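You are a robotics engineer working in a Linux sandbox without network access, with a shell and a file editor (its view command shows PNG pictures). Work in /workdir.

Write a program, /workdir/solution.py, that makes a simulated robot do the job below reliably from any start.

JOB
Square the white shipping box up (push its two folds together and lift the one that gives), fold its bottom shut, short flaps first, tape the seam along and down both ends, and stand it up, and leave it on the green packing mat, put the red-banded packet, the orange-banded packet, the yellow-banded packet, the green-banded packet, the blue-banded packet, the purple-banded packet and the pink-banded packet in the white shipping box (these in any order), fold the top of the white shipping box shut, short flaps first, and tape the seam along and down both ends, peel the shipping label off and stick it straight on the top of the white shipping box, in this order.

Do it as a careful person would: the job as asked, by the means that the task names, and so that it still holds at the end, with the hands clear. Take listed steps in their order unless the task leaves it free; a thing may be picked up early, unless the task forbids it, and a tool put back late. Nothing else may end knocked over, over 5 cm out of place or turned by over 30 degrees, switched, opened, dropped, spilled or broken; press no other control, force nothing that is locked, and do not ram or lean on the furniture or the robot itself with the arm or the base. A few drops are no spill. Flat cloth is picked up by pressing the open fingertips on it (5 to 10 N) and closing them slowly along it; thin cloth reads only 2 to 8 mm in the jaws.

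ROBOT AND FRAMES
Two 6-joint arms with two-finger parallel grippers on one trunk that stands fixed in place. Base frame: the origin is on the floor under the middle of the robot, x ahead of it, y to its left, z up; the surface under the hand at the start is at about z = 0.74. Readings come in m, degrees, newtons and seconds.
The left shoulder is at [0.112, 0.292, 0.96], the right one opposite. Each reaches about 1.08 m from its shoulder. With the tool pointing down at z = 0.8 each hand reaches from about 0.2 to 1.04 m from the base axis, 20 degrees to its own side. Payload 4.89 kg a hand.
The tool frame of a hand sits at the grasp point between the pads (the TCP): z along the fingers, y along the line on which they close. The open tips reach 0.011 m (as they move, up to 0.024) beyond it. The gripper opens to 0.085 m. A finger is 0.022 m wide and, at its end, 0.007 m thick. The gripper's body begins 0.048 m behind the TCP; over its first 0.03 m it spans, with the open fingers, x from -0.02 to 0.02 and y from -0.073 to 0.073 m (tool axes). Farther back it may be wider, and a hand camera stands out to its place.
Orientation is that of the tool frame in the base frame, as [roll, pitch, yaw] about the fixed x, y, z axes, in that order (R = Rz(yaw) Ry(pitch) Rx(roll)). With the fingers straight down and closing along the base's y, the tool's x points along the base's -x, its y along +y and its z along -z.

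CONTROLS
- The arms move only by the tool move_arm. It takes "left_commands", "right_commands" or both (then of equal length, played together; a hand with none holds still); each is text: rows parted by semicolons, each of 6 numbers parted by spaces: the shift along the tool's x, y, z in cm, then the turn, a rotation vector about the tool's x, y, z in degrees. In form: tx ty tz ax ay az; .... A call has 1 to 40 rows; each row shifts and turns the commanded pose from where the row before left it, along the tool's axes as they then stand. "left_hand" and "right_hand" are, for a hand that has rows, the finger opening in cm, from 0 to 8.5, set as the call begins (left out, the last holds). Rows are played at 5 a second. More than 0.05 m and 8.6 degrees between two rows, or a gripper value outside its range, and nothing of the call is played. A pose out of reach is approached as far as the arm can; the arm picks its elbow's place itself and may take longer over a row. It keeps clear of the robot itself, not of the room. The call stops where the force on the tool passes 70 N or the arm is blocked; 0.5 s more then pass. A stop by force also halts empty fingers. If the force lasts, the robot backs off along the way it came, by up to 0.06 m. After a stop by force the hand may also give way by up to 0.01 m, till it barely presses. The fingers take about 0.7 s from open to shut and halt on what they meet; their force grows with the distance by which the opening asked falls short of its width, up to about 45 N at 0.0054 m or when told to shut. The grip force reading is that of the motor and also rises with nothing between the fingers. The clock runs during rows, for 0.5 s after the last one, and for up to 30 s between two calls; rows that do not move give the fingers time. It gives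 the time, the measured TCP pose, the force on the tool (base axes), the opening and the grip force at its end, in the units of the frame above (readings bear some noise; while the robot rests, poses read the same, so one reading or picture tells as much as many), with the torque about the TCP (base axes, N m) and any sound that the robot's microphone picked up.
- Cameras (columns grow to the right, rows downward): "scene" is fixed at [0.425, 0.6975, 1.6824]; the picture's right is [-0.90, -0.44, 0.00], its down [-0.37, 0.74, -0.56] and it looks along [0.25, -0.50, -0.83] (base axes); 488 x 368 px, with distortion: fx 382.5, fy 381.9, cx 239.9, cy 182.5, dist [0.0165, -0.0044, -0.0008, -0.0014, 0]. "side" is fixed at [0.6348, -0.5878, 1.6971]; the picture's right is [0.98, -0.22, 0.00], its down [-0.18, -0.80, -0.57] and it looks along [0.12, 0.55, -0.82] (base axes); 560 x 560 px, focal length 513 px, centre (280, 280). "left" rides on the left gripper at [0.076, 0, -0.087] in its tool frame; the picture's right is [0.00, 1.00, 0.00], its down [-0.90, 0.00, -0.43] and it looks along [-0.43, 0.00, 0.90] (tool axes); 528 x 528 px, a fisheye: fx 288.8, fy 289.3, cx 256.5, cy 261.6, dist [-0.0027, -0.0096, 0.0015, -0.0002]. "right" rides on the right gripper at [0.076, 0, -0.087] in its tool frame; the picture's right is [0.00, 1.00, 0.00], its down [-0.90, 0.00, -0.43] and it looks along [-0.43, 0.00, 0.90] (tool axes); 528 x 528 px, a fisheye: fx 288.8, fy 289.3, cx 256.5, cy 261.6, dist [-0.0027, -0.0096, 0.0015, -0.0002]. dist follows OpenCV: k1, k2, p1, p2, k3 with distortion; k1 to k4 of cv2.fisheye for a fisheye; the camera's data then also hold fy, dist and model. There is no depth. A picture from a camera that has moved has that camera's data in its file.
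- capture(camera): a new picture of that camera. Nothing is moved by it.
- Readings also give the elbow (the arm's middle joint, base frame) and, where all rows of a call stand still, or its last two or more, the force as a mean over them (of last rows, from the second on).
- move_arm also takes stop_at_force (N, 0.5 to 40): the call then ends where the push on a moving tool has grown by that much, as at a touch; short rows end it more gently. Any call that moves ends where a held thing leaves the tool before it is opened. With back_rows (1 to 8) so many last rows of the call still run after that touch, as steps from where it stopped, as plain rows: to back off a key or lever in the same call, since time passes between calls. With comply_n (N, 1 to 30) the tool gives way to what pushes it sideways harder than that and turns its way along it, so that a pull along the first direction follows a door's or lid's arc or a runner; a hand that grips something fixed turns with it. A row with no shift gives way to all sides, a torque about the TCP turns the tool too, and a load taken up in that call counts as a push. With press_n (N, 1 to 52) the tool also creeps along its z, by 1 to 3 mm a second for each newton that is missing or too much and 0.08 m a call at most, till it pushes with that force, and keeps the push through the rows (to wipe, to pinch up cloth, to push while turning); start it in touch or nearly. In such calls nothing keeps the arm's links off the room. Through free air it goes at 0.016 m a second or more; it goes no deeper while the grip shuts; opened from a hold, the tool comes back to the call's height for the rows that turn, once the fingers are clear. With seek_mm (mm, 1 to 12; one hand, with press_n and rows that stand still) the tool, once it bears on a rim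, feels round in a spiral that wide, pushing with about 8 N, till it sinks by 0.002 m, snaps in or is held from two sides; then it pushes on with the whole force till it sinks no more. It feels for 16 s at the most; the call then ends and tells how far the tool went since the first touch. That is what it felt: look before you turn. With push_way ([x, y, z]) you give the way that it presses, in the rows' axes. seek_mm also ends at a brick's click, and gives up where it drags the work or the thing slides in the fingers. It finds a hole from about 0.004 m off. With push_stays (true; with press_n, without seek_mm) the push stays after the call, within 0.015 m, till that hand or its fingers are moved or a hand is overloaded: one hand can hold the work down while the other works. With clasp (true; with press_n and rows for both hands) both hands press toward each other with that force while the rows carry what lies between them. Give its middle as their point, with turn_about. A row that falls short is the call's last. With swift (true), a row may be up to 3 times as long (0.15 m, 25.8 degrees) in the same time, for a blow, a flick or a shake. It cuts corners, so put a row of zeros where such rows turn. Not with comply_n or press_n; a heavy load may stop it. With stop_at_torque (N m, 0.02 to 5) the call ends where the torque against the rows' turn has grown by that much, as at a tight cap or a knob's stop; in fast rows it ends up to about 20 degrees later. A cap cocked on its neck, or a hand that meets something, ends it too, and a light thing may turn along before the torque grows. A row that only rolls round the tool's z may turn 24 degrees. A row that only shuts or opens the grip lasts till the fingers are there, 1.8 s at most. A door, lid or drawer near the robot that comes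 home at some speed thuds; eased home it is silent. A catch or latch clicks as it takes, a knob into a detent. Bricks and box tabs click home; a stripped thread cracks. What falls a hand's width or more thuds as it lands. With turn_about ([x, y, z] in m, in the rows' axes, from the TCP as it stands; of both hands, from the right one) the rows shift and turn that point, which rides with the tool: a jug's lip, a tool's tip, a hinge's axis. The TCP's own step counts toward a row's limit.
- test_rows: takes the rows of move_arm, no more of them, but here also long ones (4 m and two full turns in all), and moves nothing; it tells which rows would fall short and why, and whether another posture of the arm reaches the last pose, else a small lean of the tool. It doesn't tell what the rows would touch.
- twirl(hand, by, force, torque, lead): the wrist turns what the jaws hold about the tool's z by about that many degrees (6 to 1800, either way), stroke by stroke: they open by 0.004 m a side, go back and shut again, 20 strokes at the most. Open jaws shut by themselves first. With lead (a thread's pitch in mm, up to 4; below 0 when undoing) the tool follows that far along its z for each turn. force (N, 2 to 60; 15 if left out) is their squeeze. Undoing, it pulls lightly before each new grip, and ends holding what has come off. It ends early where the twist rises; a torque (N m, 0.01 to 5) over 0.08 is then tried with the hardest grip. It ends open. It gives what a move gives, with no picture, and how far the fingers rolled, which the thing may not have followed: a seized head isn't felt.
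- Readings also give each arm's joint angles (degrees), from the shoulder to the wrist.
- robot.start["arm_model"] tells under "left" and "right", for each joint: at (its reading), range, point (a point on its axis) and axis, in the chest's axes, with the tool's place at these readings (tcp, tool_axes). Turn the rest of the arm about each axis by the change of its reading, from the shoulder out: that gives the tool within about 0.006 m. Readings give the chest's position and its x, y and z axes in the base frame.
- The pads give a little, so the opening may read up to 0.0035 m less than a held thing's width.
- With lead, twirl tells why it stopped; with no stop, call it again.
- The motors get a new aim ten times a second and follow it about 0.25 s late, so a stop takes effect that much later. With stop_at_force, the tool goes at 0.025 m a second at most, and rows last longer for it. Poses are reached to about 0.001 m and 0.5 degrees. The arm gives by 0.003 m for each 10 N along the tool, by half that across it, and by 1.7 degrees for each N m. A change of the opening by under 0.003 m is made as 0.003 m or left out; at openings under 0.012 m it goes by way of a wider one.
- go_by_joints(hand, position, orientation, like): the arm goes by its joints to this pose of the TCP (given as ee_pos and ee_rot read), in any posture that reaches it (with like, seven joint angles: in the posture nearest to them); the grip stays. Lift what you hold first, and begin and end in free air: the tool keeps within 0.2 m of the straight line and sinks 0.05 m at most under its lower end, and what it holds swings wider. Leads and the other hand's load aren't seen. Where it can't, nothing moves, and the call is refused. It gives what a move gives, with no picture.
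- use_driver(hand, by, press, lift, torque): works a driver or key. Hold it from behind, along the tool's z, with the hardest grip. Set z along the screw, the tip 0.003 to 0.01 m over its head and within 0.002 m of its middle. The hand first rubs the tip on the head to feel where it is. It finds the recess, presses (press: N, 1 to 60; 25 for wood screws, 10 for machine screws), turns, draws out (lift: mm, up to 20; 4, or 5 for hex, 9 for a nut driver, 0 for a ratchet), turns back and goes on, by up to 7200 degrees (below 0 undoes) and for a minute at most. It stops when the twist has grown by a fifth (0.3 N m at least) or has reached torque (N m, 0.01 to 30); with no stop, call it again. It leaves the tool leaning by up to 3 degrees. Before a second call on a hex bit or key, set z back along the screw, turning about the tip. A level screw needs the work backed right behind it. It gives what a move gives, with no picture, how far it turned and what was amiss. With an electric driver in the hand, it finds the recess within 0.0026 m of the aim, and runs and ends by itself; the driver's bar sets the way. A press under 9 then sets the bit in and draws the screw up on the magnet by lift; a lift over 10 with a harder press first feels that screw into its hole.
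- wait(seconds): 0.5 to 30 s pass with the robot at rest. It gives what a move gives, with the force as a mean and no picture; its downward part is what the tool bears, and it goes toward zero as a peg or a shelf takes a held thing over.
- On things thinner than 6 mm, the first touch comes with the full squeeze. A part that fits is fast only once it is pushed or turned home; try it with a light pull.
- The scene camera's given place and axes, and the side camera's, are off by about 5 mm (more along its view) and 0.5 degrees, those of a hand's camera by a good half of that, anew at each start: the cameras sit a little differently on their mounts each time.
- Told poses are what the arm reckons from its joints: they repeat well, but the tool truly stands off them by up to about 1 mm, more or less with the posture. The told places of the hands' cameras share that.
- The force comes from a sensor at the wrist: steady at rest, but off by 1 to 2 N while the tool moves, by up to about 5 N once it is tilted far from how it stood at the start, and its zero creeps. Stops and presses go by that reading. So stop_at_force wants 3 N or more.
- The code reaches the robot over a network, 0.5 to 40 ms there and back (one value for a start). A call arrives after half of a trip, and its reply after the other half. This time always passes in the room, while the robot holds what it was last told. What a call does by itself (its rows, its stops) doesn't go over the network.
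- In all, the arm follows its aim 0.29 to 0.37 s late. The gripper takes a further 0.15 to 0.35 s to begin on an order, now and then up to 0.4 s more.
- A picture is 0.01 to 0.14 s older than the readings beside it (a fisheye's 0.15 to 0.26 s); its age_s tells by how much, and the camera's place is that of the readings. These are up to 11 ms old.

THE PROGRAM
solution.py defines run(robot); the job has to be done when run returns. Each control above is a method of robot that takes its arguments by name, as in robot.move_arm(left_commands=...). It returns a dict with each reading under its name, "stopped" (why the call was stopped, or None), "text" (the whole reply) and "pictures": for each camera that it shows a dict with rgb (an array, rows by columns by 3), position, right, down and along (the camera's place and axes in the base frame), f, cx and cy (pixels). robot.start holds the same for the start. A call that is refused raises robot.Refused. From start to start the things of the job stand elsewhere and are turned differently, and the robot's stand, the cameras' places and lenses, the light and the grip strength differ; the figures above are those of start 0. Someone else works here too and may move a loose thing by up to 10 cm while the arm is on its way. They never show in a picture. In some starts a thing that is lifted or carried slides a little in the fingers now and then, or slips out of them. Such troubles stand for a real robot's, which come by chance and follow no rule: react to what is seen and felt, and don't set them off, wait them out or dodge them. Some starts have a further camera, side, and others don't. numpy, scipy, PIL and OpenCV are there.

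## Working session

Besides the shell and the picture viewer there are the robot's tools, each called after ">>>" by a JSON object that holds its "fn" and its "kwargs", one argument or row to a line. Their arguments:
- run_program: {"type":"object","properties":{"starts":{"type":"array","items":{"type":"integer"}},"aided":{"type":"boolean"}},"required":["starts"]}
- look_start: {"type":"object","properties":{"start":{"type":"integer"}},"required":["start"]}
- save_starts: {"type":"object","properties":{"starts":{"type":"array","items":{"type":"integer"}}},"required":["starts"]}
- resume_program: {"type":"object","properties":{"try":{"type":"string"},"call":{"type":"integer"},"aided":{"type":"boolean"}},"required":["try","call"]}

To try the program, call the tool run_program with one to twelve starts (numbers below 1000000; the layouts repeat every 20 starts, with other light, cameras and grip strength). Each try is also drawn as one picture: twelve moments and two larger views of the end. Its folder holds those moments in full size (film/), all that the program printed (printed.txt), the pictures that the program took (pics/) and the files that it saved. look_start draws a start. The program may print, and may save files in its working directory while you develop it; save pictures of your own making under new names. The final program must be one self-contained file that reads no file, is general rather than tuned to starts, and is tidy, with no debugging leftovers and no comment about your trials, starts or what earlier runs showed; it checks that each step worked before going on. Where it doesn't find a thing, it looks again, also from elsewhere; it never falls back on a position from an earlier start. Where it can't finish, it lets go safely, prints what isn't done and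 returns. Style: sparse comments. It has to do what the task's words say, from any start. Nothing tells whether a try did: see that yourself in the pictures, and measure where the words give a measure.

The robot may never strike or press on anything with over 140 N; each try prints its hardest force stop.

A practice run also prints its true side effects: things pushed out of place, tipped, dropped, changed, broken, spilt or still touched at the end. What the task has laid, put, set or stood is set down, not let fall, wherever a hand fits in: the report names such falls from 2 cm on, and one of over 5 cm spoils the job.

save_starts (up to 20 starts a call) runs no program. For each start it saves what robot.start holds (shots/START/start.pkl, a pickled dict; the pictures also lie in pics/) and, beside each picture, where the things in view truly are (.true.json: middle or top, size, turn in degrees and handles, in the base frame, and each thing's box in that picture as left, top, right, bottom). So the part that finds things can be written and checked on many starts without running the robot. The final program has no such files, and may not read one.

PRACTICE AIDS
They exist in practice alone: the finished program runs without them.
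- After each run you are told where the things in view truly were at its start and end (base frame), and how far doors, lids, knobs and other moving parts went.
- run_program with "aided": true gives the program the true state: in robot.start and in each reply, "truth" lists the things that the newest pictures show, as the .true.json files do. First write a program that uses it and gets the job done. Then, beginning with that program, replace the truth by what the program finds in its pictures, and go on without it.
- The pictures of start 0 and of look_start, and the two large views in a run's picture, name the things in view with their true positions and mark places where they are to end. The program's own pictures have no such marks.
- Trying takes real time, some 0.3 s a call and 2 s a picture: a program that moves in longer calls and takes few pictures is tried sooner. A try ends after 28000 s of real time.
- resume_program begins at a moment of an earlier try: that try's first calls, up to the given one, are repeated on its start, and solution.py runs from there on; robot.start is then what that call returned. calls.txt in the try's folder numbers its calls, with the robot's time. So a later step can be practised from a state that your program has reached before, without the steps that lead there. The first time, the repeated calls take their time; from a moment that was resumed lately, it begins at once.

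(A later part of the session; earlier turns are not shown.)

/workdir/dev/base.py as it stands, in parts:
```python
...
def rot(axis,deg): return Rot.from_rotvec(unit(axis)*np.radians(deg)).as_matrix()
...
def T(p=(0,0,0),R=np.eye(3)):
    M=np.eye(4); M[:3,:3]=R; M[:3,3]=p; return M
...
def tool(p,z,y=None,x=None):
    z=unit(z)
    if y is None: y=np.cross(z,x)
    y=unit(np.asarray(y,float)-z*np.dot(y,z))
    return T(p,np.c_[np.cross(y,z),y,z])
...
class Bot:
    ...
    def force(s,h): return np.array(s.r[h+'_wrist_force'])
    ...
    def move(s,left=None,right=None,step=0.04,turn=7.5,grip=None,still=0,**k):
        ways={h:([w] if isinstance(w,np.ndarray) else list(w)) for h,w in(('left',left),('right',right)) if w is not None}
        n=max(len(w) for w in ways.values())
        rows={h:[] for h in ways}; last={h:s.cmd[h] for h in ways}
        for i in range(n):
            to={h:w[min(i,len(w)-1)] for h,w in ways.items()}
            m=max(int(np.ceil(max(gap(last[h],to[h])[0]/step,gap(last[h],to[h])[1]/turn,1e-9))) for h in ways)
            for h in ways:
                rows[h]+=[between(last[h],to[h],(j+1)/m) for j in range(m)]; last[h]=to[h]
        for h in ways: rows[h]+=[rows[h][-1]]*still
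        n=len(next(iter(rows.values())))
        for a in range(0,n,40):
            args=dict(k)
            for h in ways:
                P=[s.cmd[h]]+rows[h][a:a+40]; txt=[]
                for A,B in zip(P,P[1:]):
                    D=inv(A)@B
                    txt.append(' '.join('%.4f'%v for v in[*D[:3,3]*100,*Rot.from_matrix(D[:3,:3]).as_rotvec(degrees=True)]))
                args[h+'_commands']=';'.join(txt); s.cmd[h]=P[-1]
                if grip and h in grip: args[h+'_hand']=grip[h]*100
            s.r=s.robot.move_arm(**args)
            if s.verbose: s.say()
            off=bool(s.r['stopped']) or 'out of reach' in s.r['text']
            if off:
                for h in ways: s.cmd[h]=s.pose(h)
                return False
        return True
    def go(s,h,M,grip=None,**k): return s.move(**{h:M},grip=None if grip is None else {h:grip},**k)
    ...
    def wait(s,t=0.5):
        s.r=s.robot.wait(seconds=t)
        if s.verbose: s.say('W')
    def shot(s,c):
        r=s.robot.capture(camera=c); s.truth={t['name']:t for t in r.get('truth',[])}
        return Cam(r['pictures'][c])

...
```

>>> {"fn": "run_program", "kwargs": {
  "starts": [0],
  "aided": true
}}

```text
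start 0: the program ran to its end; ended at 27 s after 18 calls; force stops 0; side effects: parcel back is still touched; parcel left is still touched; picture: runs/006_start0/film.png
truly, at the start (base frame, m): white shipping box middle [0.74, 0.135, 0.742], turned -90.0 degrees; green packing mat top [0.748, 0.05, 0.74], turned 90.0 degrees; red-banded packet middle [0.609, 0.363, 0.75], turned -157.0 degrees; white shipping box inside top [0.695, 0.135, 0.828], turned -90.0 degrees; orange-banded packet middle [0.72, 0.345, 0.75], turned -92.0 degrees; yellow-banded packet middle [0.846, 0.328, 0.75], turned 8.0 degrees; green-banded packet middle [0.919, 0.456, 0.75], turned 60.0 degrees; blue-banded packet middle [0.605, 0.477, 0.75], turned -121.0 degrees; purple-banded packet middle [0.745, 0.571, 0.75], turned -177.0 degrees; pink-banded packet middle [0.802, 0.459, 0.75], turned -40.0 degrees; shipping label middle [0.798, -0.415, 0.815], turned -90.0 degrees; white shipping box back bottom flap middle [0.646, -0.035, 0.752], turned to 0.0 degrees (shut 90.0, open 0.0); white shipping box right bottom flap middle [0.65, -0.08, 0.745], turned to -0.0 degrees (shut 90.0, open 0.0); white shipping box front bottom flap middle [0.646, 0.135, 0.742], turned to 0.0 degrees (shut 90.0, open 0.0); white shipping box back wall middle [0.74, -0.035, 0.752], turned to 178.0 degrees (shut 90.0, open 0.0); white shipping box right wall middle [0.74, -0.08, 0.745], turned to 2.0 degrees (shut 90.0, open 0.0)
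truly, at the end (base frame, m): green packing mat top [0.748, 0.05, 0.74], turned 90.0 degrees; red-banded packet middle [0.609, 0.363, 0.75], turned -157.0 degrees; white shipping box inside top [0.696, 0.133, 0.828], turned -90.0 degrees; orange-banded packet middle [0.719, 0.346, 0.75], turned -92.0 degrees; yellow-banded packet middle [0.846, 0.328, 0.75], turned 8.0 degrees; green-banded packet middle [0.919, 0.456, 0.75], turned 60.0 degrees; blue-banded packet middle [0.605, 0.477, 0.75], turned -121.0 degrees; purple-banded packet middle [0.745, 0.571, 0.75], turned -177.0 degrees; pink-banded packet middle [0.802, 0.459, 0.75], turned -40.0 degrees; shipping label middle [0.798, -0.415, 0.815], turned -90.0 degrees; white shipping box left wall middle [0.74, 0.18, 0.764], turned to 12.9 degrees (shut 90.0, open 0.0); white shipping box right wall middle [0.741, -0.081, 0.761], turned to 12.9 degrees (shut 90.0, open 0.0); blue tape gun middle [0.764, -0.26, 0.769], turned 0.0 degrees; white shipping box left top flap middle [0.83, 0.181, 0.764], turned to 0.0 degrees (shut 90.0, open 0.0); white shipping box left bottom flap middle [0.65, 0.18, 0.764], turned to 0.0 degrees (shut 90.0, open 0.0); white shipping box right top flap middle [0.831, -0.08, 0.761], turned to -0.0 degrees (shut 90.0, open 0.0)
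truly, parts that move: white shipping box back bottom flap turns from 90 (shut) to 0 (open) degrees: 0 at the start, 0 to 0 on the way, 0 at the end; white shipping box right bottom flap turns from 90 (shut) to 0 (open) degrees: -0 at the start, -0 to -0 on the way, -0 at the end; white shipping box front bottom flap turns from 90 (shut) to 0 (open) degrees: 0 at the start, 0 to 0 on the way, 0 at the end; white shipping box back wall turns from 90 (shut) to 0 (open) degrees: 178 at the start, 178 to 178 on the way, 178 at the end; white shipping box right wall turns from 90 (shut) to 0 (open) degrees: 2 at the start, 2 to 12.9 on the way, 12.9 at the end; white shipping box left wall turns from 90 (shut) to 0 (open) degrees: 2 at the start, 2 to 12.9 on the way, 12.9 at the end; white shipping box right top flap turns from 90 (shut) to 0 (open) degrees: -0 at the start, -0 to -0 on the way, -0 at the end; white shipping box left top flap turns from 90 (shut) to 0 (open) degrees: 0 at the start, 0 to 0 on the way, 0 at the end
0.006 L [0.2804, 0.766] [0.4, -0.2] R [-0.1802, 0.7726] [-1.5, 1.7] RW 2.0 [0.74, -0.08, 0.745] tilt 0
0.008 L [0.278, 0.7662] [0.2, -0.1] R [-0.1781, 0.7727] [-2.0, 0.6] RW 2.0 [0.74, -0.08, 0.745] tilt 0
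0.010 L [0.2765, 0.7661] [0.5, -0.6] R [-0.1755, 0.7727] [-1.7, 1.1] RW 2.0 [0.74, -0.08, 0.745] tilt 0
0.012 L [0.2746, 0.7664] [2.6, -1.1] R [-0.1744, 0.7727] [-3.8, 0.7] RW 2.0 [0.74, -0.08, 0.745] tilt 0
0.014 L [0.2742, 0.7665] [6.5, -0.7] R [-0.1739, 0.7728] [-7.7, 1.1] RW 2.0 [0.74, -0.08, 0.745] tilt 0
0.016 L [0.2733, 0.7667] [11.4, -0.4] R [-0.1733, 0.7728] [-12.4, 0.9] RW 2.0 [0.74, -0.08, 0.745] tilt 0
0.018 L [0.2734, 0.7667] [13.8, -1.1] R [-0.1725, 0.7731] [-14.9, 0.8] RW 2.0 [0.74, -0.08, 0.745] tilt 0
0.020 L [0.2729, 0.7667] [18.4, -1.1] R [-0.172, 0.7732] [-20.0, 0.4] RW 2.0 [0.741, -0.08, 0.745] tilt 0
0.022 L [0.272, 0.7665] [22.2, -1.2] R [-0.1718, 0.773] [-23.0, 0.7] RW 2.0 [0.741, -0.08, 0.745] tilt 0
0.024 L [0.2714, 0.7665] [27.8, -1.3] R [-0.1716, 0.7732] [-27.7, 0.8] RW 2.0 [0.741, -0.08, 0.745] tilt 0
up 0.003 L [0.2713, 0.7665] [27.5, -1.0] R [-0.1716, 0.7764] [-28.0, 0.8] RW 3.2 [0.741, -0.08, 0.746] tilt 0
up 0.006 L [0.2711, 0.7666] [26.9, -1.2] R [-0.1716, 0.7799] [-28.0, 1.2] RW 4.3 [0.741, -0.08, 0.748] tilt 0
up 0.010 L [0.2711, 0.7666] [26.6, -1.1] R [-0.1713, 0.7837] [-26.7, 1.9] RW 5.7 [0.741, -0.08, 0.75] tilt 0
up 0.015 L [0.271, 0.7666] [25.8, -1.0] R [-0.1713, 0.7887] [-24.9, 2.0] RW 7.4 [0.741, -0.081, 0.753] tilt 0
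up 0.020 L [0.2708, 0.7667] [25.5, -0.9] R [-0.1709, 0.7937] [-24.3, 2.1] RW 9.1 [0.741, -0.08, 0.755] tilt 0
up 0.030 L [0.2696, 0.7669] [23.4, -0.4] R [-0.1699, 0.8046] [-22.5, 3.4] RW 12.9 [0.741, -0.081, 0.761] tilt 0
```

```bash
cd /workdir; cat > solution.py <<'E'
import sys; sys.path.insert(0,'/workdir/dev')
from base import *
from kin import *
def run(robot):
    b=Bot(robot); b.verbose=False
    x=0.74
    def edge(p,a,s):
        z=np.array([0,s*np.sin(np.radians(a)),-np.cos(np.radians(a))]); n=np.array([0,s*np.cos(np.radians(a)),np.sin(np.radians(a))])
        return tool(np.array(p)-0.024*z-0.007*n,z,Y)
    def rep(tag):
        t={t['name'][19:]:t for t in b.r['truth']}
        print(tag,'L',b.r['left_wrist_force'][1:],'R',b.r['right_wrist_force'][1:],'RW',t['right wall']['now'],t['right wall']['pivot'],b.r['stopped'] or '', 'reach' if 'out of reach' in b.r['text'] else '')
    b.move(left=edge([x,0.29,0.85],10,-1),right=edge([x,-0.18,0.85],10,1),grip={'left':0,'right':0})
    hl,hr=0.0035,0.010
    b.move(left=edge([x,0.275,0.74+hl],10,-1),right=edge([x,-0.175,0.74+hr],10,1),step=0.02)
    def at(a,pre,back=0):
        t=np.radians(a)
        al=np.interp(a,[15,50,90],[10,20,65]); 
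        L=edge([x,0.265-pre,0.74+hl+0.014*max(0,np.sin(np.radians(al))-0.17)],al,-1)
        R=edge([x,0.005-0.17*np.cos(t)+pre-back,0.744+0.17*np.sin(t)-np.interp(a,[30,70],[0,0.012])],np.interp(a,[10,60],[10,20]),1)
        return dict(left=L,right=R)
    b.move(**at(2,0.014),step=0.005); rep('2')
    for a,pre in((6,.014),(12,.012),(20,.008),(30,.005),(40,.003),(50,.002),(60,0.001),(70,0.001),(80,0),(90,0)):
        b.move(**at(a,pre),step=0.01,still=2); rep(a)
    for a in(85,80,70,60,50):
        b.move(right=at(a,0,0.003)['right'],step=0.01,still=2); rep(a)
    b.wait(5); rep('w')
    b.shot('side'); b.shot('scene')
E
```

```text
(no output)
```

>>> {"fn": "run_program", "kwargs": {
  "starts": [0],
  "aided": true
}}

```text
start 0: the program ran to its end; ended at 39 s after 21 calls; force stops 0; side effects: pc packet1 is still touched; picture: runs/007_start0/film.png
truly, at the start (base frame, m): white shipping box middle [0.74, 0.135, 0.742], turned -90.0 degrees; green packing mat top [0.748, 0.05, 0.74], turned 90.0 degrees; red-banded packet middle [0.609, 0.363, 0.75], turned -157.0 degrees; white shipping box inside top [0.695, 0.135, 0.828], turned -90.0 degrees; orange-banded packet middle [0.72, 0.345, 0.75], turned -92.0 degrees; yellow-banded packet middle [0.846, 0.328, 0.75], turned 8.0 degrees; green-banded packet middle [0.919, 0.456, 0.75], turned 60.0 degrees; blue-banded packet middle [0.605, 0.477, 0.75], turned -121.0 degrees; purple-banded packet middle [0.745, 0.571, 0.75], turned -177.0 degrees; pink-banded packet middle [0.802, 0.459, 0.75], turned -40.0 degrees; shipping label middle [0.798, -0.415, 0.815], turned -90.0 degrees; white shipping box back bottom flap middle [0.646, -0.035, 0.752], turned to 0.0 degrees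 (shut 90.0, open 0.0); white shipping box right bottom flap middle [0.65, -0.08, 0.745], turned to -0.0 degrees (shut 90.0, open 0.0); white shipping box front bottom flap middle [0.646, 0.135, 0.742], turned to 0.0 degrees (shut 90.0, open 0.0); white shipping box back wall middle [0.74, -0.035, 0.752], turned to 178.0 degrees (shut 90.0, open 0.0); white shipping box right wall middle [0.74, -0.08, 0.745], turned to 2.0 degrees (shut 90.0, open 0.0)
truly, at the end (base frame, m): white shipping box middle [0.74, 0.153, 0.742], turned -90.0 degrees; green packing mat top [0.748, 0.05, 0.74], turned 90.0 degrees; red-banded packet middle [0.609, 0.363, 0.75], turned -157.0 degrees; white shipping box inside top [0.696, 0.153, 0.828], turned -90.0 degrees; orange-banded packet middle [0.723, 0.352, 0.75], turned -91.0 degrees; yellow-banded packet middle [0.846, 0.328, 0.75], turned 8.0 degrees; green-banded packet middle [0.919, 0.456, 0.75], turned 60.0 degrees; blue-banded packet middle [0.605, 0.477, 0.75], turned -121.0 degrees; purple-banded packet middle [0.745, 0.571, 0.75], turned -177.0 degrees; pink-banded packet middle [0.802, 0.459, 0.75], turned -40.0 degrees; shipping label middle [0.798, -0.415, 0.815], turned -90.0 degrees; white shipping box left wall middle [0.741, 0.207, 0.782], turned to 25.6 degrees (shut 90.0, open 0.0); white shipping box left top flap middle [0.831, 0.207, 0.782], turned to 0.0 degrees (shut 90.0, open 0.0); white shipping box left bottom flap middle [0.651, 0.208, 0.782], turned to 0.0 degrees (shut 90.0, open 0.0); white shipping box right wall middle [0.739, -0.055, 0.779], turned to 25.6 degrees (shut 90.0, open 0.0); white shipping box back wall middle [0.74, 0.0, 0.819], turned to 154.4 degrees (shut 90.0, open 0.0)
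truly, parts that move: white shipping box back bottom flap turns from 90 (shut) to 0 (open) degrees: 0 at the start, 0 to 0 on the way, 0 at the end; white shipping box right bottom flap turns from 90 (shut) to 0 (open) degrees: -0 at the start, -0 to -0 on the way, -0 at the end; white shipping box front bottom flap turns from 90 (shut) to 0 (open) degrees: 0 at the start, 0 to 0 on the way, 0 at the end; white shipping box back wall turns from 90 (shut) to 0 (open) degrees: 178 at the start, 154.4 to 178 on the way, 154.4 at the end; white shipping box right wall turns from 90 (shut) to 0 (open) degrees: 2 at the start, 2 to 93.4 on the way, 25.6 at the end; white shipping box left wall turns from 90 (shut) to 0 (open) degrees: 2 at the start, 2 to 93.4 on the way, 25.6 at the end; white shipping box right top flap turns from 90 (shut) to 0 (open) degrees: -0 at the start, -0 to -0 on the way, -0 at the end; white shipping box left bottom flap turns from 90 (shut) to 0 (open) degrees: 0 at the start, 0 to 0 on the way, 0 at the end
2 L [25.3, -0.6] R [-25.9, 1.9] RW 2.0 [0.741, 0.005, 0.743]  
6 L [25.2, -0.7] R [-24.5, 1.7] RW 6.1 [0.741, 0.005, 0.743]  
12 L [20.8, -0.5] R [-21.4, 3.6] RW 12.3 [0.741, 0.005, 0.743]  
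20 L [13.4, -1.0] R [-14.1, 3.2] RW 20.4 [0.741, 0.005, 0.744]  
30 L [6.1, -2.2] R [-8.3, 2.0] RW 30.4 [0.74, 0.005, 0.744]  
40 L [6.2, -2.4] R [-7.9, 3.1] RW 39.2 [0.74, 0.005, 0.743]  
50 L [5.9, -2.4] R [-7.0, 4.5] RW 49.0 [0.74, 0.006, 0.743]  
60 L [6.3, -2.9] R [-9.2, 8.0] RW 58.8 [0.741, 0.007, 0.743]  
70 L [8.7, -4.0] R [-11.0, 17.5] RW 70.1 [0.741, 0.007, 0.743]  
80 L [-0.9, 15.0] R [-7.4, 17.2] RW 81.8 [0.741, 0.007, 0.743]  
90 L [-3.6, 51.5] R [-4.2, 18.0] RW 93.4 [0.741, 0.007, 0.743]  
85 L [-4.1, 52.3] R [-4.6, 17.3] RW 82.3 [0.741, 0.007, 0.743]  
80 L [-1.9, 51.8] R [-4.6, 14.2] RW 77.4 [0.741, 0.008, 0.743]  
70 L [-1.5, 52.9] R [-4.1, 5.2] RW 62.2 [0.74, 0.02, 0.743]  
60 L [-1.6, 52.8] R [-1.8, 1.9] RW 25.6 [0.74, 0.023, 0.743]  
50 L [-0.9, 52.1] R [-1.0, 0.9] RW 25.6 [0.74, 0.023, 0.743]  
w L [0.0, 51.3] R [-1.1, 1.1] RW 25.6 [0.74, 0.023, 0.743]
```

```bash
cd /workdir
cat > solution.py <<'E'
import sys; sys.path.insert(0,'/workdir/dev')
from base import *
from kin import *
def run(robot):
    b=Bot(robot); b.verbose=False
    x=0.74
    def edge(p,a,s):
        z=np.array([0,s*np.sin(np.radians(a)),-np.cos(np.radians(a))]); n=np.array([0,s*np.cos(np.radians(a)),np.sin(np.radians(a))])
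        return tool(np.array(p)-0.024*z-0.007*n,z,Y)
    f0=None
    def rep(tag):
        t={t['name'][19:]:t for t in b.r['truth']}
        a=np.radians(t['right wall']['now']); f=-(b.force('right')-f0)[1:]
        print(tag,'tan %.1f rad %.1f'%(f@[np.sin(a),np.cos(a)],f@[np.cos(a),-np.sin(a)]),'RW',t['right wall']['now'],t['right wall']['pivot'][1],t['']['tilt'],b.r['stopped'] or '', 'reach' if 'out of reach' in b.r['text'] else '')
    b.move(left=edge([x,0.29,0.85],10,-1),right=edge([x,-0.18,0.85],10,1),grip={'left':0,'right':0})
    hl,hr=0.0035,0.010
    b.move(left=edge([x,0.275,0.74+hl],10,-1),right=edge([x,-0.175,0.74+hr],10,1),step=0.02,still=3); f0=b.force('right')
    def at(a,pre,rad=0):
        t=np.radians(a)
        al=np.interp(a,[15,50,90],[10,20,35]); 
        L=edge([x,0.265-pre,0.74+hl+0.014*max(0,np.sin(np.radians(al))-0.17)],al,-1)
        R=edge([x,0.005-(0.17-rad)*np.cos(t)+pre,0.744+(0.17-rad)*np.sin(t)],10,1)
        return dict(left=L,right=R)
    b.move(**at(2,0.014),step=0.005)
    W=[at(a,pre,rad) for a,pre,rad in((6,.014,0),(12,.012,0),(20,.008,0),(30,.005,0),(40,.004,0),(50,.003,0.002),(60,0.002,0.004),(70,0.001,0.006))]
    b.move(left=[w['left'] for w in W],right=[w['right'] for w in W],step=0.01,still=2); rep(70)
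    b.go('left',T([0,0.08,0.12])@b.cmd['left'])
    b.go('left',tool([0.5,0.45,1.0],-Z,Y))
    for a in (80,90,100,110,120,130,140,150,140,130,120,110,100,90,80,70,60):
        b.move(right=at(a,0,0.006)['right'],step=0.01,still=3); rep(a)
    b.shot('side')
E
```

```text
(no output)
```

>>> {"fn": "run_program", "kwargs": {
  "starts": [0],
  "aided": true
}}

```text
start 0: the program crashed; ended at 31 s after 13 calls; force stops 0; side effects: none; picture: runs/008_start0/film.png
truly, at the start (base frame, m): white shipping box middle [0.74, 0.135, 0.742], turned -90.0 degrees; green packing mat top [0.748, 0.05, 0.74], turned 90.0 degrees; red-banded packet middle [0.609, 0.363, 0.75], turned -157.0 degrees; white shipping box inside top [0.695, 0.135, 0.828], turned -90.0 degrees; orange-banded packet middle [0.72, 0.345, 0.75], turned -92.0 degrees; yellow-banded packet middle [0.846, 0.328, 0.75], turned 8.0 degrees; green-banded packet middle [0.919, 0.456, 0.75], turned 60.0 degrees; blue-banded packet middle [0.605, 0.477, 0.75], turned -121.0 degrees; purple-banded packet middle [0.745, 0.571, 0.75], turned -177.0 degrees; pink-banded packet middle [0.802, 0.459, 0.75], turned -40.0 degrees; shipping label middle [0.798, -0.415, 0.815], turned -90.0 degrees; white shipping box back bottom flap middle [0.646, -0.035, 0.752], turned to 0.0 degrees (shut 90.0, open 0.0); white shipping box right bottom flap middle [0.65, -0.08, 0.745], turned to -0.0 degrees (shut 90.0, open 0.0); white shipping box front bottom flap middle [0.646, 0.135, 0.742], turned to 0.0 degrees (shut 90.0, open 0.0); white shipping box back wall middle [0.74, -0.035, 0.752], turned to 178.0 degrees (shut 90.0, open 0.0); white shipping box right wall middle [0.74, -0.08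, 0.745], turned to 2.0 degrees (shut 90.0, open 0.0)
truly, at the end (base frame, m): white shipping box middle [0.74, 0.181, 0.742], turned -90.0 degrees; green packing mat top [0.748, 0.05, 0.74], turned 90.0 degrees; red-banded packet middle [0.609, 0.363, 0.75], turned -157.0 degrees; white shipping box inside top [0.695, 0.182, 0.828], turned -90.0 degrees; orange-banded packet middle [0.717, 0.361, 0.75], turned -86.0 degrees; yellow-banded packet middle [0.847, 0.334, 0.75], turned 2.0 degrees; green-banded packet middle [0.919, 0.456, 0.75], turned 60.0 degrees; blue-banded packet middle [0.605, 0.477, 0.75], turned -121.0 degrees; purple-banded packet middle [0.745, 0.571, 0.75], turned -177.0 degrees; pink-banded packet middle [0.802, 0.459, 0.75], turned -40.0 degrees; shipping label middle [0.798, -0.415, 0.815], turned -90.0 degrees; white shipping box back wall middle [0.739, 0.016, 0.786], turned to 166.3 degrees (shut 90.0, open 0.0); white shipping box left wall middle [0.74, 0.229, 0.766], turned to 13.7 degrees (shut 90.0, open 0.0); white shipping box back top flap middle [0.833, 0.016, 0.786], turned to 0.0 degrees (shut 90.0, open 0.0); white shipping box back bottom flap middle [0.645, 0.017, 0.786], turned to 0.0 degrees (shut 90.0, open 0.0); white shipping box front top flap middle [0.833, 0.181, 0.742], turned to -0.0 degrees (shut 90.0, open 0.0)
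truly, parts that move: white shipping box back bottom flap turns from 90 (shut) to 0 (open) degrees: 0 at the start, 0 to 0 on the way, 0 at the end; white shipping box right bottom flap turns from 90 (shut) to 0 (open) degrees: -0 at the start, -0 to -0 on the way, -0 at the end; white shipping box front bottom flap turns from 90 (shut) to 0 (open) degrees: 0 at the start, 0 to 0 on the way, 0 at the end; white shipping box back wall turns from 90 (shut) to 0 (open) degrees: 178 at the start, 109.8 to 178 on the way, 166.3 at the end; white shipping box right wall turns from 90 (shut) to 0 (open) degrees: 2 at the start, 2 to 70.2 on the way, 13.7 at the end; white shipping box left wall turns from 90 (shut) to 0 (open) degrees: 2 at the start, 2 to 70.2 on the way, 13.7 at the end; white shipping box right top flap turns from 90 (shut) to 0 (open) degrees: -0 at the start, -0 to -0 on the way, -0 at the end; white shipping box left top flap turns from 90 (shut) to 0 (open) degrees: 0 at the start, 0 to 0 on the way, 0 at the end
70 tan 1.9 rad 9.6 RW 70.2 0.005 0  
80 tan 0.6 rad 0.8 RW 13.7 0.051 0  
90 tan -0.2 rad 0.4 RW 13.7 0.051 0  
100 tan 0.3 rad 0.1 RW 13.7 0.051 0  
110 tan 0.5 rad -0.2 RW 13.7 0.051 0  
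120 tan 0.4 rad -0.3 RW 13.7 0.051 0  
130 tan 0.5 rad -0.1 RW 13.7 0.051 0  
Traceback (most recent call last):
  File "solution.py", line 30, in run
    b.move(right=at(a,0,0.006)['right'],step=0.01,still=3); rep(a)
                                                            ~~~^^^
  File "solution.py", line 13, in rep
    a=np.radians(t['right wall']['now']); f=-(b.force('right')-f0)[1:]
                 ~^^^^^^^^^^^^^^
KeyError: 'right wall'
```

```bash
cd /workdir; python3 - <<'E'
s=open('solution.py').read()
s=s.replace("(70,0.001,0.006))]","(70,0.001,0.006),(80,0.001,0.007),(90,0,0.007),(100,0,0.007))]").replace("rep(70)","rep(100)")
s=s.replace("for a in (80,90,100,110,120,130,140,150,140,130,120,110,100,90,80,70,60):","for a in (110,120,130,140,150,160,150,140,130,120,110,100,90,80,70,60):").replace("at(a,0,0.006)","at(a,0,0.007)")
s=s.replace("a=np.radians(t['right wall']['now']); f","w=t.get('right wall',t.get('left wall')); th=w['now'] if w else 180-t['back wall']['now']; a=np.radians(th); f")
s=s.replace("t['right wall']['now'],t['right wall']['pivot'][1],t['']['tilt']","th,t.get('',{}).get('centre')")
open('solution.py','w').write(s)
E
```

```text
(no output)
```

>>> {"fn": "run_program", "kwargs": {
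  "starts": [0],
  "aided": true
}}

```text
start 0: the program ran to its end; ended at 50 s after 23 calls; force stops 0; side effects: none; picture: runs/009_start0/film.png
truly, at the start (base frame, m): white shipping box middle [0.74, 0.135, 0.742], turned -90.0 degrees; green packing mat top [0.748, 0.05, 0.74], turned 90.0 degrees; red-banded packet middle [0.609, 0.363, 0.75], turned -157.0 degrees; white shipping box inside top [0.695, 0.135, 0.828], turned -90.0 degrees; orange-banded packet middle [0.72, 0.345, 0.75], turned -92.0 degrees; yellow-banded packet middle [0.846, 0.328, 0.75], turned 8.0 degrees; green-banded packet middle [0.919, 0.456, 0.75], turned 60.0 degrees; blue-banded packet middle [0.605, 0.477, 0.75], turned -121.0 degrees; purple-banded packet middle [0.745, 0.571, 0.75], turned -177.0 degrees; pink-banded packet middle [0.802, 0.459, 0.75], turned -40.0 degrees; shipping label middle [0.798, -0.415, 0.815], turned -90.0 degrees; white shipping box back bottom flap middle [0.646, -0.035, 0.752], turned to 0.0 degrees (shut 90.0, open 0.0); white shipping box right bottom flap middle [0.65, -0.08, 0.745], turned to -0.0 degrees (shut 90.0, open 0.0); white shipping box front bottom flap middle [0.646, 0.135, 0.742], turned to 0.0 degrees (shut 90.0, open 0.0); white shipping box back wall middle [0.74, -0.035, 0.752], turned to 178.0 degrees (shut 90.0, open 0.0); white shipping box right wall middle [0.74, -0.08, 0.745], turned to 2.0 degrees (shut 90.0, open 0.0)
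truly, at the end (base frame, m): white shipping box middle [0.749, 0.21, 0.742], turned -91.0 degrees; green packing mat top [0.748, 0.05, 0.74], turned 90.0 degrees; red-banded packet middle [0.607, 0.372, 0.75], turned -155.0 degrees; orange-banded packet middle [0.718, 0.407, 0.75], turned -86.0 degrees; yellow-banded packet middle [0.851, 0.368, 0.75], turned -3.0 degrees; green-banded packet middle [0.919, 0.456, 0.75], turned 60.0 degrees; blue-banded packet middle [0.605, 0.477, 0.75], turned -121.0 degrees; purple-banded packet middle [0.745, 0.571, 0.75], turned -177.0 degrees; pink-banded packet middle [0.802, 0.459, 0.75], turned -40.0 degrees; shipping label middle [0.798, -0.415, 0.815], turned -90.0 degrees; white shipping box right wall middle [0.746, 0.078, 0.829], turned to 89.8 degrees (shut 90.0, open 0.0); white shipping box right bottom flap middle [0.657, 0.079, 0.828], turned to 0.0 degrees (shut 90.0, open 0.0); white shipping box right top flap middle [0.836, 0.076, 0.828], turned to 0.0 degrees (shut 90.0, open 0.0); blue tape gun middle [0.764, -0.26, 0.769], turned 0.0 degrees; white shipping box left bottom flap middle [0.661, 0.342, 0.829], turned to 1.3 degrees (shut 90.0, open 0.0); white shipping box back wall middle [0.749, 0.209, 0.915], turned to 90.2 degrees (shut 90.0, open 0.0)
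truly, parts that move: white shipping box back bottom flap turns from 90 (shut) to 0 (open) degrees: 0 at the start, 0 to 0 on the way, 0 at the end; white shipping box right bottom flap turns from 90 (shut) to 0 (open) degrees: -0 at the start, -0 to -0 on the way, 0 at the end; white shipping box front bottom flap turns from 90 (shut) to 0 (open) degrees: 0 at the start, 0 to 0.3 on the way, 0.3 at the end; white shipping box back wall turns from 90 (shut) to 0 (open) degrees: 178 at the start, 45 to 178 on the way, 90.2 at the end; white shipping box right wall turns from 90 (shut) to 0 (open) degrees: 2 at the start, 2 to 135 on the way, 89.8 at the end; white shipping box left wall turns from 90 (shut) to 0 (open) degrees: 2 at the start, 2 to 112.4 on the way, 107.9 at the end; white shipping box right top flap turns from 90 (shut) to 0 (open) degrees: -0 at the start, -0 to -0 on the way, 0 at the end; white shipping box left top flap turns from 90 (shut) to 0 (open) degrees: 0 at the start, 0 to 0 on the way, 0 at the end
100 tan 3.9 rad -1.6 RW 112.4 [0.798, -0.415, 0.815]  
110 tan 1.3 rad 0.9 RW 110.8 [0.798, -0.415, 0.815]  
120 tan 0.4 rad 2.2 RW 120.3 [0.798, -0.415, 0.815]  
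130 tan 1.4 rad -0.3 RW 130.0 [0.798, -0.415, 0.815]  
140 tan 16.2 rad 6.2 RW 135.0 [0.798, -0.415, 0.815]  
150 tan 0.5 rad -0.1 RW 133.2 [0.798, -0.415, 0.815]  
160 tan 36.7 rad 15.6 RW 135.0 [0.798, -0.415, 0.815]  
150 tan -0.2 rad 0.1 RW 130.3 [0.798, -0.415, 0.815]  
140 tan 0.0 rad 0.4 RW 116.9 [0.798, -0.415, 0.815]  
130 tan 0.1 rad -0.2 RW 105.5 [0.798, -0.415, 0.815]  
120 tan -0.2 rad 0.2 RW 95.3 [0.798, -0.415, 0.815]  
110 tan -0.8 rad -0.4 RW 89.8 [0.798, -0.415, 0.815]  
100 tan 0.1 rad -0.3 RW 89.8 [0.798, -0.415, 0.815]  
90 tan -0.4 rad -1.0 RW 89.8 [0.798, -0.415, 0.815]  
80 tan -0.3 rad -0.2 RW 89.8 [0.798, -0.415, 0.815]  
70 tan -0.8 rad -0.5 RW 89.8 [0.764, -0.26, 0.769]  
60 tan 0.2 rad -0.1 RW 89.8 [0.764, -0.26, 0.769]
```

```bash
cd /workdir
cat >> dev/base.py <<'E'

def state(b):
    out={}
    for t in b.r.get('truth',[]):
        n=t['name'].replace('white shipping box','').strip()
        if 'now' in t: out[''.join(w[0] for w in n.split()).upper()+('k' if n.startswith('back') else '')]=t
        elif n=='': out['box']=t
    return out
def angles(b):
    s=state(b); o=' '.join('%s=%.0f'%(k,t['now']) for k,t in sorted(s.items()) if 'now' in t and abs(t['now'])>0.6)
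    if 'box' in s: o+=' box %s %s %s'%(s['box']['centre'],s['box']['yaw'],s['box']['tilt'])
    return o+(' STOP '+b.r['stopped'][:60] if b.r['stopped'] else '')+(' REACH'+b.r['text'].split('as the arm can')[1][:90] if 'out of reach' in b.r['text'] else '')
E
cat > solution.py <<'E'
import sys; sys.path.insert(0,'/workdir/dev')
from base import *
from kin import *
def run(robot):
    b=Bot(robot); b.verbose=False
    x=0.74
    def edge(p,a,s):
        z=np.array([0,s*np.sin(np.radians(a)),-np.cos(np.radians(a))]); n=np.array([0,s*np.cos(np.radians(a)),np.sin(np.radians(a))])
        return tool(np.array(p)-0.024*z-0.007*n,z,Y)
    def rep(tag): print(tag,'L',b.r['left_wrist_force'],'R',b.r['right_wrist_force'],angles(b))
    b.move(right=tool([x,0.05,0.85],-Z,Y),grip={'right':0.0})
    b.go('right',tool([x,0.05,0.772],-Z,Y),step=0.02,still=2); rep('press')
    b.go('right',tool([x,0.06,0.772],-Z,Y),step=0.002); rep('drag')
    b.go('right',tool([x,0.048,0.772],-Z,Y),step=0.002); rep('drag')
    b.go('right',tool([x,0.05,0.85],-Z,Y))
    b.move(left=edge([x,0.29,0.85],10,-1),right=edge([x,-0.18,0.85],10,1),grip={'left':0,'right':0})
    hl,hr=0.0035,0.010
    b.move(left=edge([x,0.275,0.74+hl],10,-1),right=edge([x,-0.175,0.74+hr],10,1),step=0.02,still=3); rep('0')
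    def at(a,pre,rad=0):
        t=np.radians(a)
        al=np.interp(a,[15,50,90],[10,20,35]); 
        L=edge([x,0.265-pre,0.74+hl+0.014*max(0,np.sin(np.radians(al))-0.17)],al,-1)
        R=edge([x,0.005-(0.17-rad)*np.cos(t)+pre,0.744+(0.17-rad)*np.sin(t)],10,1)
        return dict(left=L,right=R)
    b.move(**at(2,0.014),step=0.005)
    W=[at(a,pre,rad) for a,pre,rad in((6,.014,0),(12,.012,0),(20,.008,0),(30,.005,0),(40,.004,0),(50,.003,0.002),(60,0.002,0.004),(70,0.001,0.006),(80,0.001,0.008),(88,0,0.009))]
    b.move(left=[w['left'] for w in W],right=[w['right'] for w in W],step=0.015,still=2); rep(88)
    b.go('left',T([0,0.08,0.12])@b.cmd['left']); rep('free')
    b.go('left',tool([0.5,0.40,1.0],-Z,Y))
    for a,rad in ((100,.009),(110,.008),(120,.007),(128,.006),(132,0.006),(135,.006),(120,0.005),(100,0.004),(90,0.003),(80,0)):
        b.move(right=at(a,0,rad)['right'],step=0.015,still=3); rep(a)
    b.go('right',T([0,0,0.05])@b.cmd['right']); rep('up')
    b.shot('side')
E
```

```text
(no output)
```

>>> {"fn": "run_program", "kwargs": {
  "starts": [0],
  "aided": true
}}

```text
start 0: the program ran to its end; ended at 43 s after 23 calls; force stops 0; side effects: none; picture: runs/010_start0/film.png
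truly, at the start (base frame, m): white shipping box middle [0.74, 0.135, 0.742], turned -90.0 degrees; green packing mat top [0.748, 0.05, 0.74], turned 90.0 degrees; red-banded packet middle [0.609, 0.363, 0.75], turned -157.0 degrees; white shipping box inside top [0.695, 0.135, 0.828], turned -90.0 degrees; orange-banded packet middle [0.72, 0.345, 0.75], turned -92.0 degrees; yellow-banded packet middle [0.846, 0.328, 0.75], turned 8.0 degrees; green-banded packet middle [0.919, 0.456, 0.75], turned 60.0 degrees; blue-banded packet middle [0.605, 0.477, 0.75], turned -121.0 degrees; purple-banded packet middle [0.745, 0.571, 0.75], turned -177.0 degrees; pink-banded packet middle [0.802, 0.459, 0.75], turned -40.0 degrees; shipping label middle [0.798, -0.415, 0.815], turned -90.0 degrees; white shipping box back bottom flap middle [0.646, -0.035, 0.752], turned to 0.0 degrees (shut 90.0, open 0.0); white shipping box right bottom flap middle [0.65, -0.08, 0.745], turned to -0.0 degrees (shut 90.0, open 0.0); white shipping box front bottom flap middle [0.646, 0.135, 0.742], turned to 0.0 degrees (shut 90.0, open 0.0); white shipping box back wall middle [0.74, -0.035, 0.752], turned to 178.0 degrees (shut 90.0, open 0.0); white shipping box right wall middle [0.74, -0.08, 0.745], turned to 2.0 degrees (shut 90.0, open 0.0)
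truly, at the end (base frame, m): white shipping box middle [0.742, 0.149, 0.742], turned -90.0 degrees; green packing mat top [0.748, 0.05, 0.74], turned 90.0 degrees; red-banded packet middle [0.609, 0.363, 0.75], turned -157.0 degrees; white shipping box inside top [0.697, 0.148, 0.828], turned -90.0 degrees; orange-banded packet middle [0.719, 0.346, 0.75], turned -92.0 degrees; yellow-banded packet middle [0.846, 0.328, 0.75], turned 8.0 degrees; green-banded packet middle [0.919, 0.456, 0.75], turned 60.0 degrees; blue-banded packet middle [0.605, 0.477, 0.75], turned -121.0 degrees; purple-banded packet middle [0.745, 0.571, 0.75], turned -177.0 degrees; pink-banded packet middle [0.802, 0.459, 0.75], turned -40.0 degrees; shipping label middle [0.798, -0.415, 0.815], turned -90.0 degrees; white shipping box back wall middle [0.742, 0.107, 0.91], turned to 104.4 degrees (shut 90.0, open 0.0); white shipping box right wall middle [0.742, -0.004, 0.826], turned to 75.6 degrees (shut 90.0, open 0.0); white shipping box right bottom flap middle [0.652, -0.005, 0.825], turned to 0.0 degrees (shut 90.0, open 0.0); white shipping box back bottom flap middle [0.648, 0.106, 0.91], turned to 0.0 degrees (shut 90.0, open 0.0); white shipping box right top flap middle [0.832, -0.004, 0.825], turned to 0.0 degrees (shut 90.0, open 0.0)
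truly, parts that move: white shipping box back bottom flap turns from 90 (shut) to 0 (open) degrees: 0 at the start, 0 to 0 on the way, 0 at the end; white shipping box right bottom flap turns from 90 (shut) to 0 (open) degrees: -0 at the start, -0 to -0 on the way, 0 at the end; white shipping box front bottom flap turns from 90 (shut) to 0 (open) degrees: 0 at the start, 0 to 0 on the way, 0 at the end; white shipping box back wall turns from 90 (shut) to 0 (open) degrees: 178 at the start, 47.7 to 178 on the way, 104.4 at the end; white shipping box right wall turns from 90 (shut) to 0 (open) degrees: 2 at the start, 2 to 132.3 on the way, 75.6 at the end; white shipping box back top flap turns from 90 (shut) to 0 (open) degrees: 0 at the start, 0 to 0 on the way, 0 at the end; white shipping box left wall turns from 90 (shut) to 0 (open) degrees: 2 at the start, 2 to 88.5 on the way, 88.2 at the end; white shipping box front top flap turns from 90 (shut) to 0 (open) degrees: 0 at the start, 0 to 0 on the way, 0 at the end
press L [0.1, 0.1, -0.5] R [-0.3, -1.5, 9.6] BWk=178 box [0.74, 0.135, 0.742] -90.0 0
drag L [-0.3, 0.0, -0.3] R [0.4, -5.6, 10.8] BWk=178 box [0.742, 0.142, 0.742] -90.0 0
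drag L [0.2, 0.2, -0.2] R [-0.3, 4.0, 9.6] BWk=178 box [0.741, 0.135, 0.742] -90.0 0
0 L [0.6, 0.0, -0.3] R [-0.2, -1.2, 0.3] LW=2 RW=2 box [0.74, 0.134, 0.742] -90.0 0
88 L [1.3, 7.4, -3.1] R [-1.0, -3.6, 16.1] LW=88 RW=88 box [0.741, 0.135, 0.742] -90.0 0
free L [0.5, 1.7, -2.5] R [0.6, -3.4, 16.0] BWk=92 LW=88 RW=88 box [0.741, 0.135, 0.742] -90.0 0
100 L [-0.2, -0.3, 0.0] R [-1.1, -0.7, 15.9] BWk=80 RW=100 box [0.741, 0.135, 0.742] -90.0 0
110 L [-0.4, -0.1, 0.4] R [-0.6, -0.6, 8.3] BWk=72 RW=108 box [0.741, 0.142, 0.742] -90.0 0
120 L [-0.4, -0.7, 0.2] R [-0.5, -2.2, 1.4] BWk=62 RW=118 box [0.741, 0.144, 0.742] -90.0 0
128 L [-0.1, -0.4, 0.1] R [-0.1, -1.5, 2.4] BWk=54 RW=126 box [0.741, 0.146, 0.742] -90.0 0
132 L [-0.4, -0.5, 0.3] R [-0.1, -1.3, 1.4] BWk=51 RW=129 box [0.742, 0.148, 0.742] -90.0 0
135 L [-0.4, -0.6, 0.5] R [0.0, -1.3, 1.9] BWk=48 RW=132 box [0.742, 0.148, 0.742] -90.0 0
120 L [-0.3, -0.4, 0.0] R [0.2, -1.4, 0.7] BWk=63 RW=117 box [0.742, 0.148, 0.742] -90.0 0
100 L [-0.4, -0.5, 0.1] R [0.6, -1.0, 0.8] BWk=84 RW=96 box [0.742, 0.149, 0.742] -90.0 0
90 L [-0.4, -0.5, 0.0] R [0.4, -1.2, 0.9] BWk=94 RW=86 box [0.742, 0.149, 0.742] -90.0 0
80 L [-0.2, -0.6, 0.0] R [-0.3, -1.1, 1.5] BWk=104 RW=76 box [0.742, 0.149, 0.742] -90.0 0
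up L [-0.6, -0.4, 0.0] R [-0.4, -1.1, 1.0] BWk=104 RW=76 box [0.742, 0.149, 0.742] -90.0 0
```

```bash
cd /workdir; cat > solution.py <<'E'
import sys; sys.path.insert(0,'/workdir/dev')
from base import *
from kin import *
def run(robot):
    b=Bot(robot); b.verbose=False
    def rep(tag): print(tag,'L',b.r['left_wrist_force'],'R',b.r['right_wrist_force'],angles(b))
    rep('s'); P=b.cmd['right']
    b.go('right',T([0,0,0.07])@P,step=0.005); rep('up')
    b.wait(5); rep('w5')
    b.wait(20); rep('w25')
    for t in (0.5,10):
        b.go('right',T([0,-0.17,0.07])@P); b.go('right',T([0,-0.17,0.03])@P);  b.go('right',T([0,-0.06,0.035])@P,step=0.01); rep('push')
        b.go('right',T([0,-0.06,0.07])@P,step=0.01); rep('up')
        break
    b.shot('side')
E
cat runs/010_start0/calls.txt | tr '\n' ';'
```

```text
1 2.3 s move_arm;2 4.2 s move_arm;3 6.0 s move_arm;4 7.8 s move_arm;5 9.0 s move_arm;6 11.6 s move_arm;7 14.1 s move_arm;8 15.8 s move_arm;9 20.7 s move_arm;10 22.2 s move_arm;11 24.4 s move_arm;12 26.3 s move_arm;13 28.0 s move_arm;14 29.7 s move_arm;15 31.4 s move_arm;16 32.9 s move_arm;17 34.4 s move_arm;18 36.3 s move_arm;19 38.4 s move_arm;20 40.1 s move_arm;21 41.8 s move_arm;22 42.9 s move_arm;23 43.0 s capture;
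```

>>> {"fn": "resume_program", "kwargs": {
  "try": "010_start0",
  "call": 17,
  "aided": true
}}

```text
start 0: the program ran to its end; ended at 71 s after 8 calls; force stops 0; side effects: none; picture: runs/011_start0/film.png
truly, at the start (base frame, m): white shipping box middle [0.74, 0.135, 0.742], turned -90.0 degrees; green packing mat top [0.748, 0.05, 0.74], turned 90.0 degrees; red-banded packet middle [0.609, 0.363, 0.75], turned -157.0 degrees; white shipping box inside top [0.695, 0.135, 0.828], turned -90.0 degrees; orange-banded packet middle [0.72, 0.345, 0.75], turned -92.0 degrees; yellow-banded packet middle [0.846, 0.328, 0.75], turned 8.0 degrees; green-banded packet middle [0.919, 0.456, 0.75], turned 60.0 degrees; blue-banded packet middle [0.605, 0.477, 0.75], turned -121.0 degrees; purple-banded packet middle [0.745, 0.571, 0.75], turned -177.0 degrees; pink-banded packet middle [0.802, 0.459, 0.75], turned -40.0 degrees; shipping label middle [0.798, -0.415, 0.815], turned -90.0 degrees; white shipping box back bottom flap middle [0.646, -0.035, 0.752], turned to 0.0 degrees (shut 90.0, open 0.0); white shipping box right bottom flap middle [0.65, -0.08, 0.745], turned to -0.0 degrees (shut 90.0, open 0.0); white shipping box front bottom flap middle [0.646, 0.135, 0.742], turned to 0.0 degrees (shut 90.0, open 0.0); white shipping box back wall middle [0.74, -0.035, 0.752], turned to 178.0 degrees (shut 90.0, open 0.0); white shipping box right wall middle [0.74, -0.08, 0.745], turned to 2.0 degrees (shut 90.0, open 0.0)
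truly, at the end (base frame, m): white shipping box middle [0.741, 0.165, 0.742], turned -90.0 degrees; green packing mat top [0.748, 0.05, 0.74], turned 90.0 degrees; red-banded packet middle [0.609, 0.363, 0.75], turned -157.0 degrees; orange-banded packet middle [0.719, 0.349, 0.75], turned -91.0 degrees; yellow-banded packet middle [0.846, 0.328, 0.75], turned 8.0 degrees; green-banded packet middle [0.919, 0.456, 0.75], turned 60.0 degrees; blue-banded packet middle [0.605, 0.477, 0.75], turned -121.0 degrees; purple-banded packet middle [0.745, 0.571, 0.75], turned -177.0 degrees; pink-banded packet middle [0.802, 0.459, 0.75], turned -40.0 degrees; shipping label middle [0.798, -0.415, 0.815], turned -90.0 degrees; white shipping box back wall middle [0.742, 0.139, 0.913], turned to 99.0 degrees (shut 90.0, open 0.0); white shipping box right wall middle [0.742, 0.02, 0.827], turned to 81.0 degrees (shut 90.0, open 0.0); white shipping box back bottom flap middle [0.648, 0.139, 0.913], turned to 0.0 degrees (shut 90.0, open 0.0); white shipping box back top flap middle [0.835, 0.139, 0.913], turned to 0.0 degrees (shut 90.0, open 0.0); white shipping box right bottom flap middle [0.652, 0.02, 0.827], turned to 0.0 degrees (shut 90.0, open 0.0); white shipping box right top flap middle [0.832, 0.021, 0.827], turned to 0.0 degrees (shut 90.0, open 0.0)
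truly, parts that move: white shipping box back bottom flap turns from 90 (shut) to 0 (open) degrees: 0 at the start, 0 to 0 on the way, 0 at the end; white shipping box right bottom flap turns from 90 (shut) to 0 (open) degrees: -0 at the start, -0 to -0 on the way, 0 at the end; white shipping box front bottom flap turns from 90 (shut) to 0 (open) degrees: 0 at the start, 0 to 0 on the way, 0 at the end; white shipping box back wall turns from 90 (shut) to 0 (open) degrees: 178 at the start, 47.7 to 178 on the way, 99 at the end; white shipping box right wall turns from 90 (shut) to 0 (open) degrees: 2 at the start, 2 to 132.3 on the way, 81 at the end; white shipping box back top flap turns from 90 (shut) to 0 (open) degrees: 0 at the start, 0 to 0 on the way, 0 at the end; white shipping box left wall turns from 90 (shut) to 0 (open) degrees: 2 at the start, 2 to 88.5 on the way, 88.2 at the end; white shipping box front top flap turns from 90 (shut) to 0 (open) degrees: 0 at the start, 0 to 0 on the way, 0 at the end
s L [-0.4, -0.6, 0.5] R [0.0, -1.3, 1.9] BWk=48 RW=132 box [0.742, 0.148, 0.742] -90.0 0
up L [-0.6, -0.6, 0.1] R [0.5, -1.3, 0.2] BWk=101 RW=79 box [0.742, 0.153, 0.742] -90.0 0
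w5 L [-0.2, -0.3, 0.0] R [0.4, -1.3, -0.1] BWk=103 RW=77 box [0.742, 0.153, 0.742] -90.0 0
w25 L [-0.6, -0.2, 0.3] R [0.6, -1.1, -0.1] BWk=103 RW=77 box [0.742, 0.153, 0.742] -90.0 0
push L [-0.2, -0.3, -0.3] R [-0.1, -1.1, 1.1] BWk=78 RW=102 box [0.741, 0.165, 0.742] -90.0 0
up L [-0.2, -0.6, -0.3] R [0.0, -1.0, 0.6] BWk=98 RW=82 box [0.741, 0.165, 0.742] -90.0 0
```

```bash
cd /workdir; cat > solution.py <<'E'
import sys; sys.path.insert(0,'/workdir/dev')
from base import *
from kin import *
def run(robot):
    b=Bot(robot); b.verbose=False
    def rep(tag): print(tag,'L',b.r['left_wrist_force'],'R',b.r['right_wrist_force'],angles(b))
    P=b.cmd['right']
    b.go('right',T([0,0.002,-0.006])@P,step=0.002,still=2); rep('s')
    b.wait(15); rep('w')
    b.go('right',T([0,0,0.07])@P,step=0.005); rep('up')
    b.wait(3); rep('w')
    b.shot('side'); b.wait(); rep('')
    bx,by=0.742,b.r['right_ee_pos'][1]+0.015
    s=state(b); w=s.get('RW'); by=w['pivot'][1]+0.13; print(by)
    b.go('right',tool([bx,by,0.96],-Z,Y),grip=0.08)
    b.go('right',tool([bx,by,0.925],-Z,Y),step=0.005,still=2); rep('hold')
    d=rot(Y,18)@X
    def tip(p): return tool(np.array(p)-0.024*d,d,x=Y)
    def sf(a,r=0.06):
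        t=np.radians(a); return tip(np.array([bx-0.047,by+0.1317,0.81])+r*np.array([-np.cos(t),-np.sin(t),0])+0.013*np.array([-np.sin(t),np.cos(t),0]))
    A=T([-0.08,0.03,0.04])@sf(0)
    b.go('left',A); rep('A'); print(b.r['left_joint angles'])
    b.go('left',T([0,0.02,0])@sf(0),still=2); rep('0')
    cur=0
    for top in (45,90,135):
        b.go('left',[sf(a) for a in np.arange(cur,top+1,15)],still=3); rep(top)
        if top>45:
            b.go('left',[sf(a) for a in np.arange(top,top-76,-15)],still=3); rep('back'); cur=top-75
        else: cur=45
    b.go('left',[sf(a) for a in np.arange(cur,151,15)],still=3); rep(150); b.wait(10); rep('w')
    b.go('left',[sf(a) for a in np.arange(150,44,-15)],still=3); rep('back')
    b.shot('side')
E
```

```text
(no output)
```

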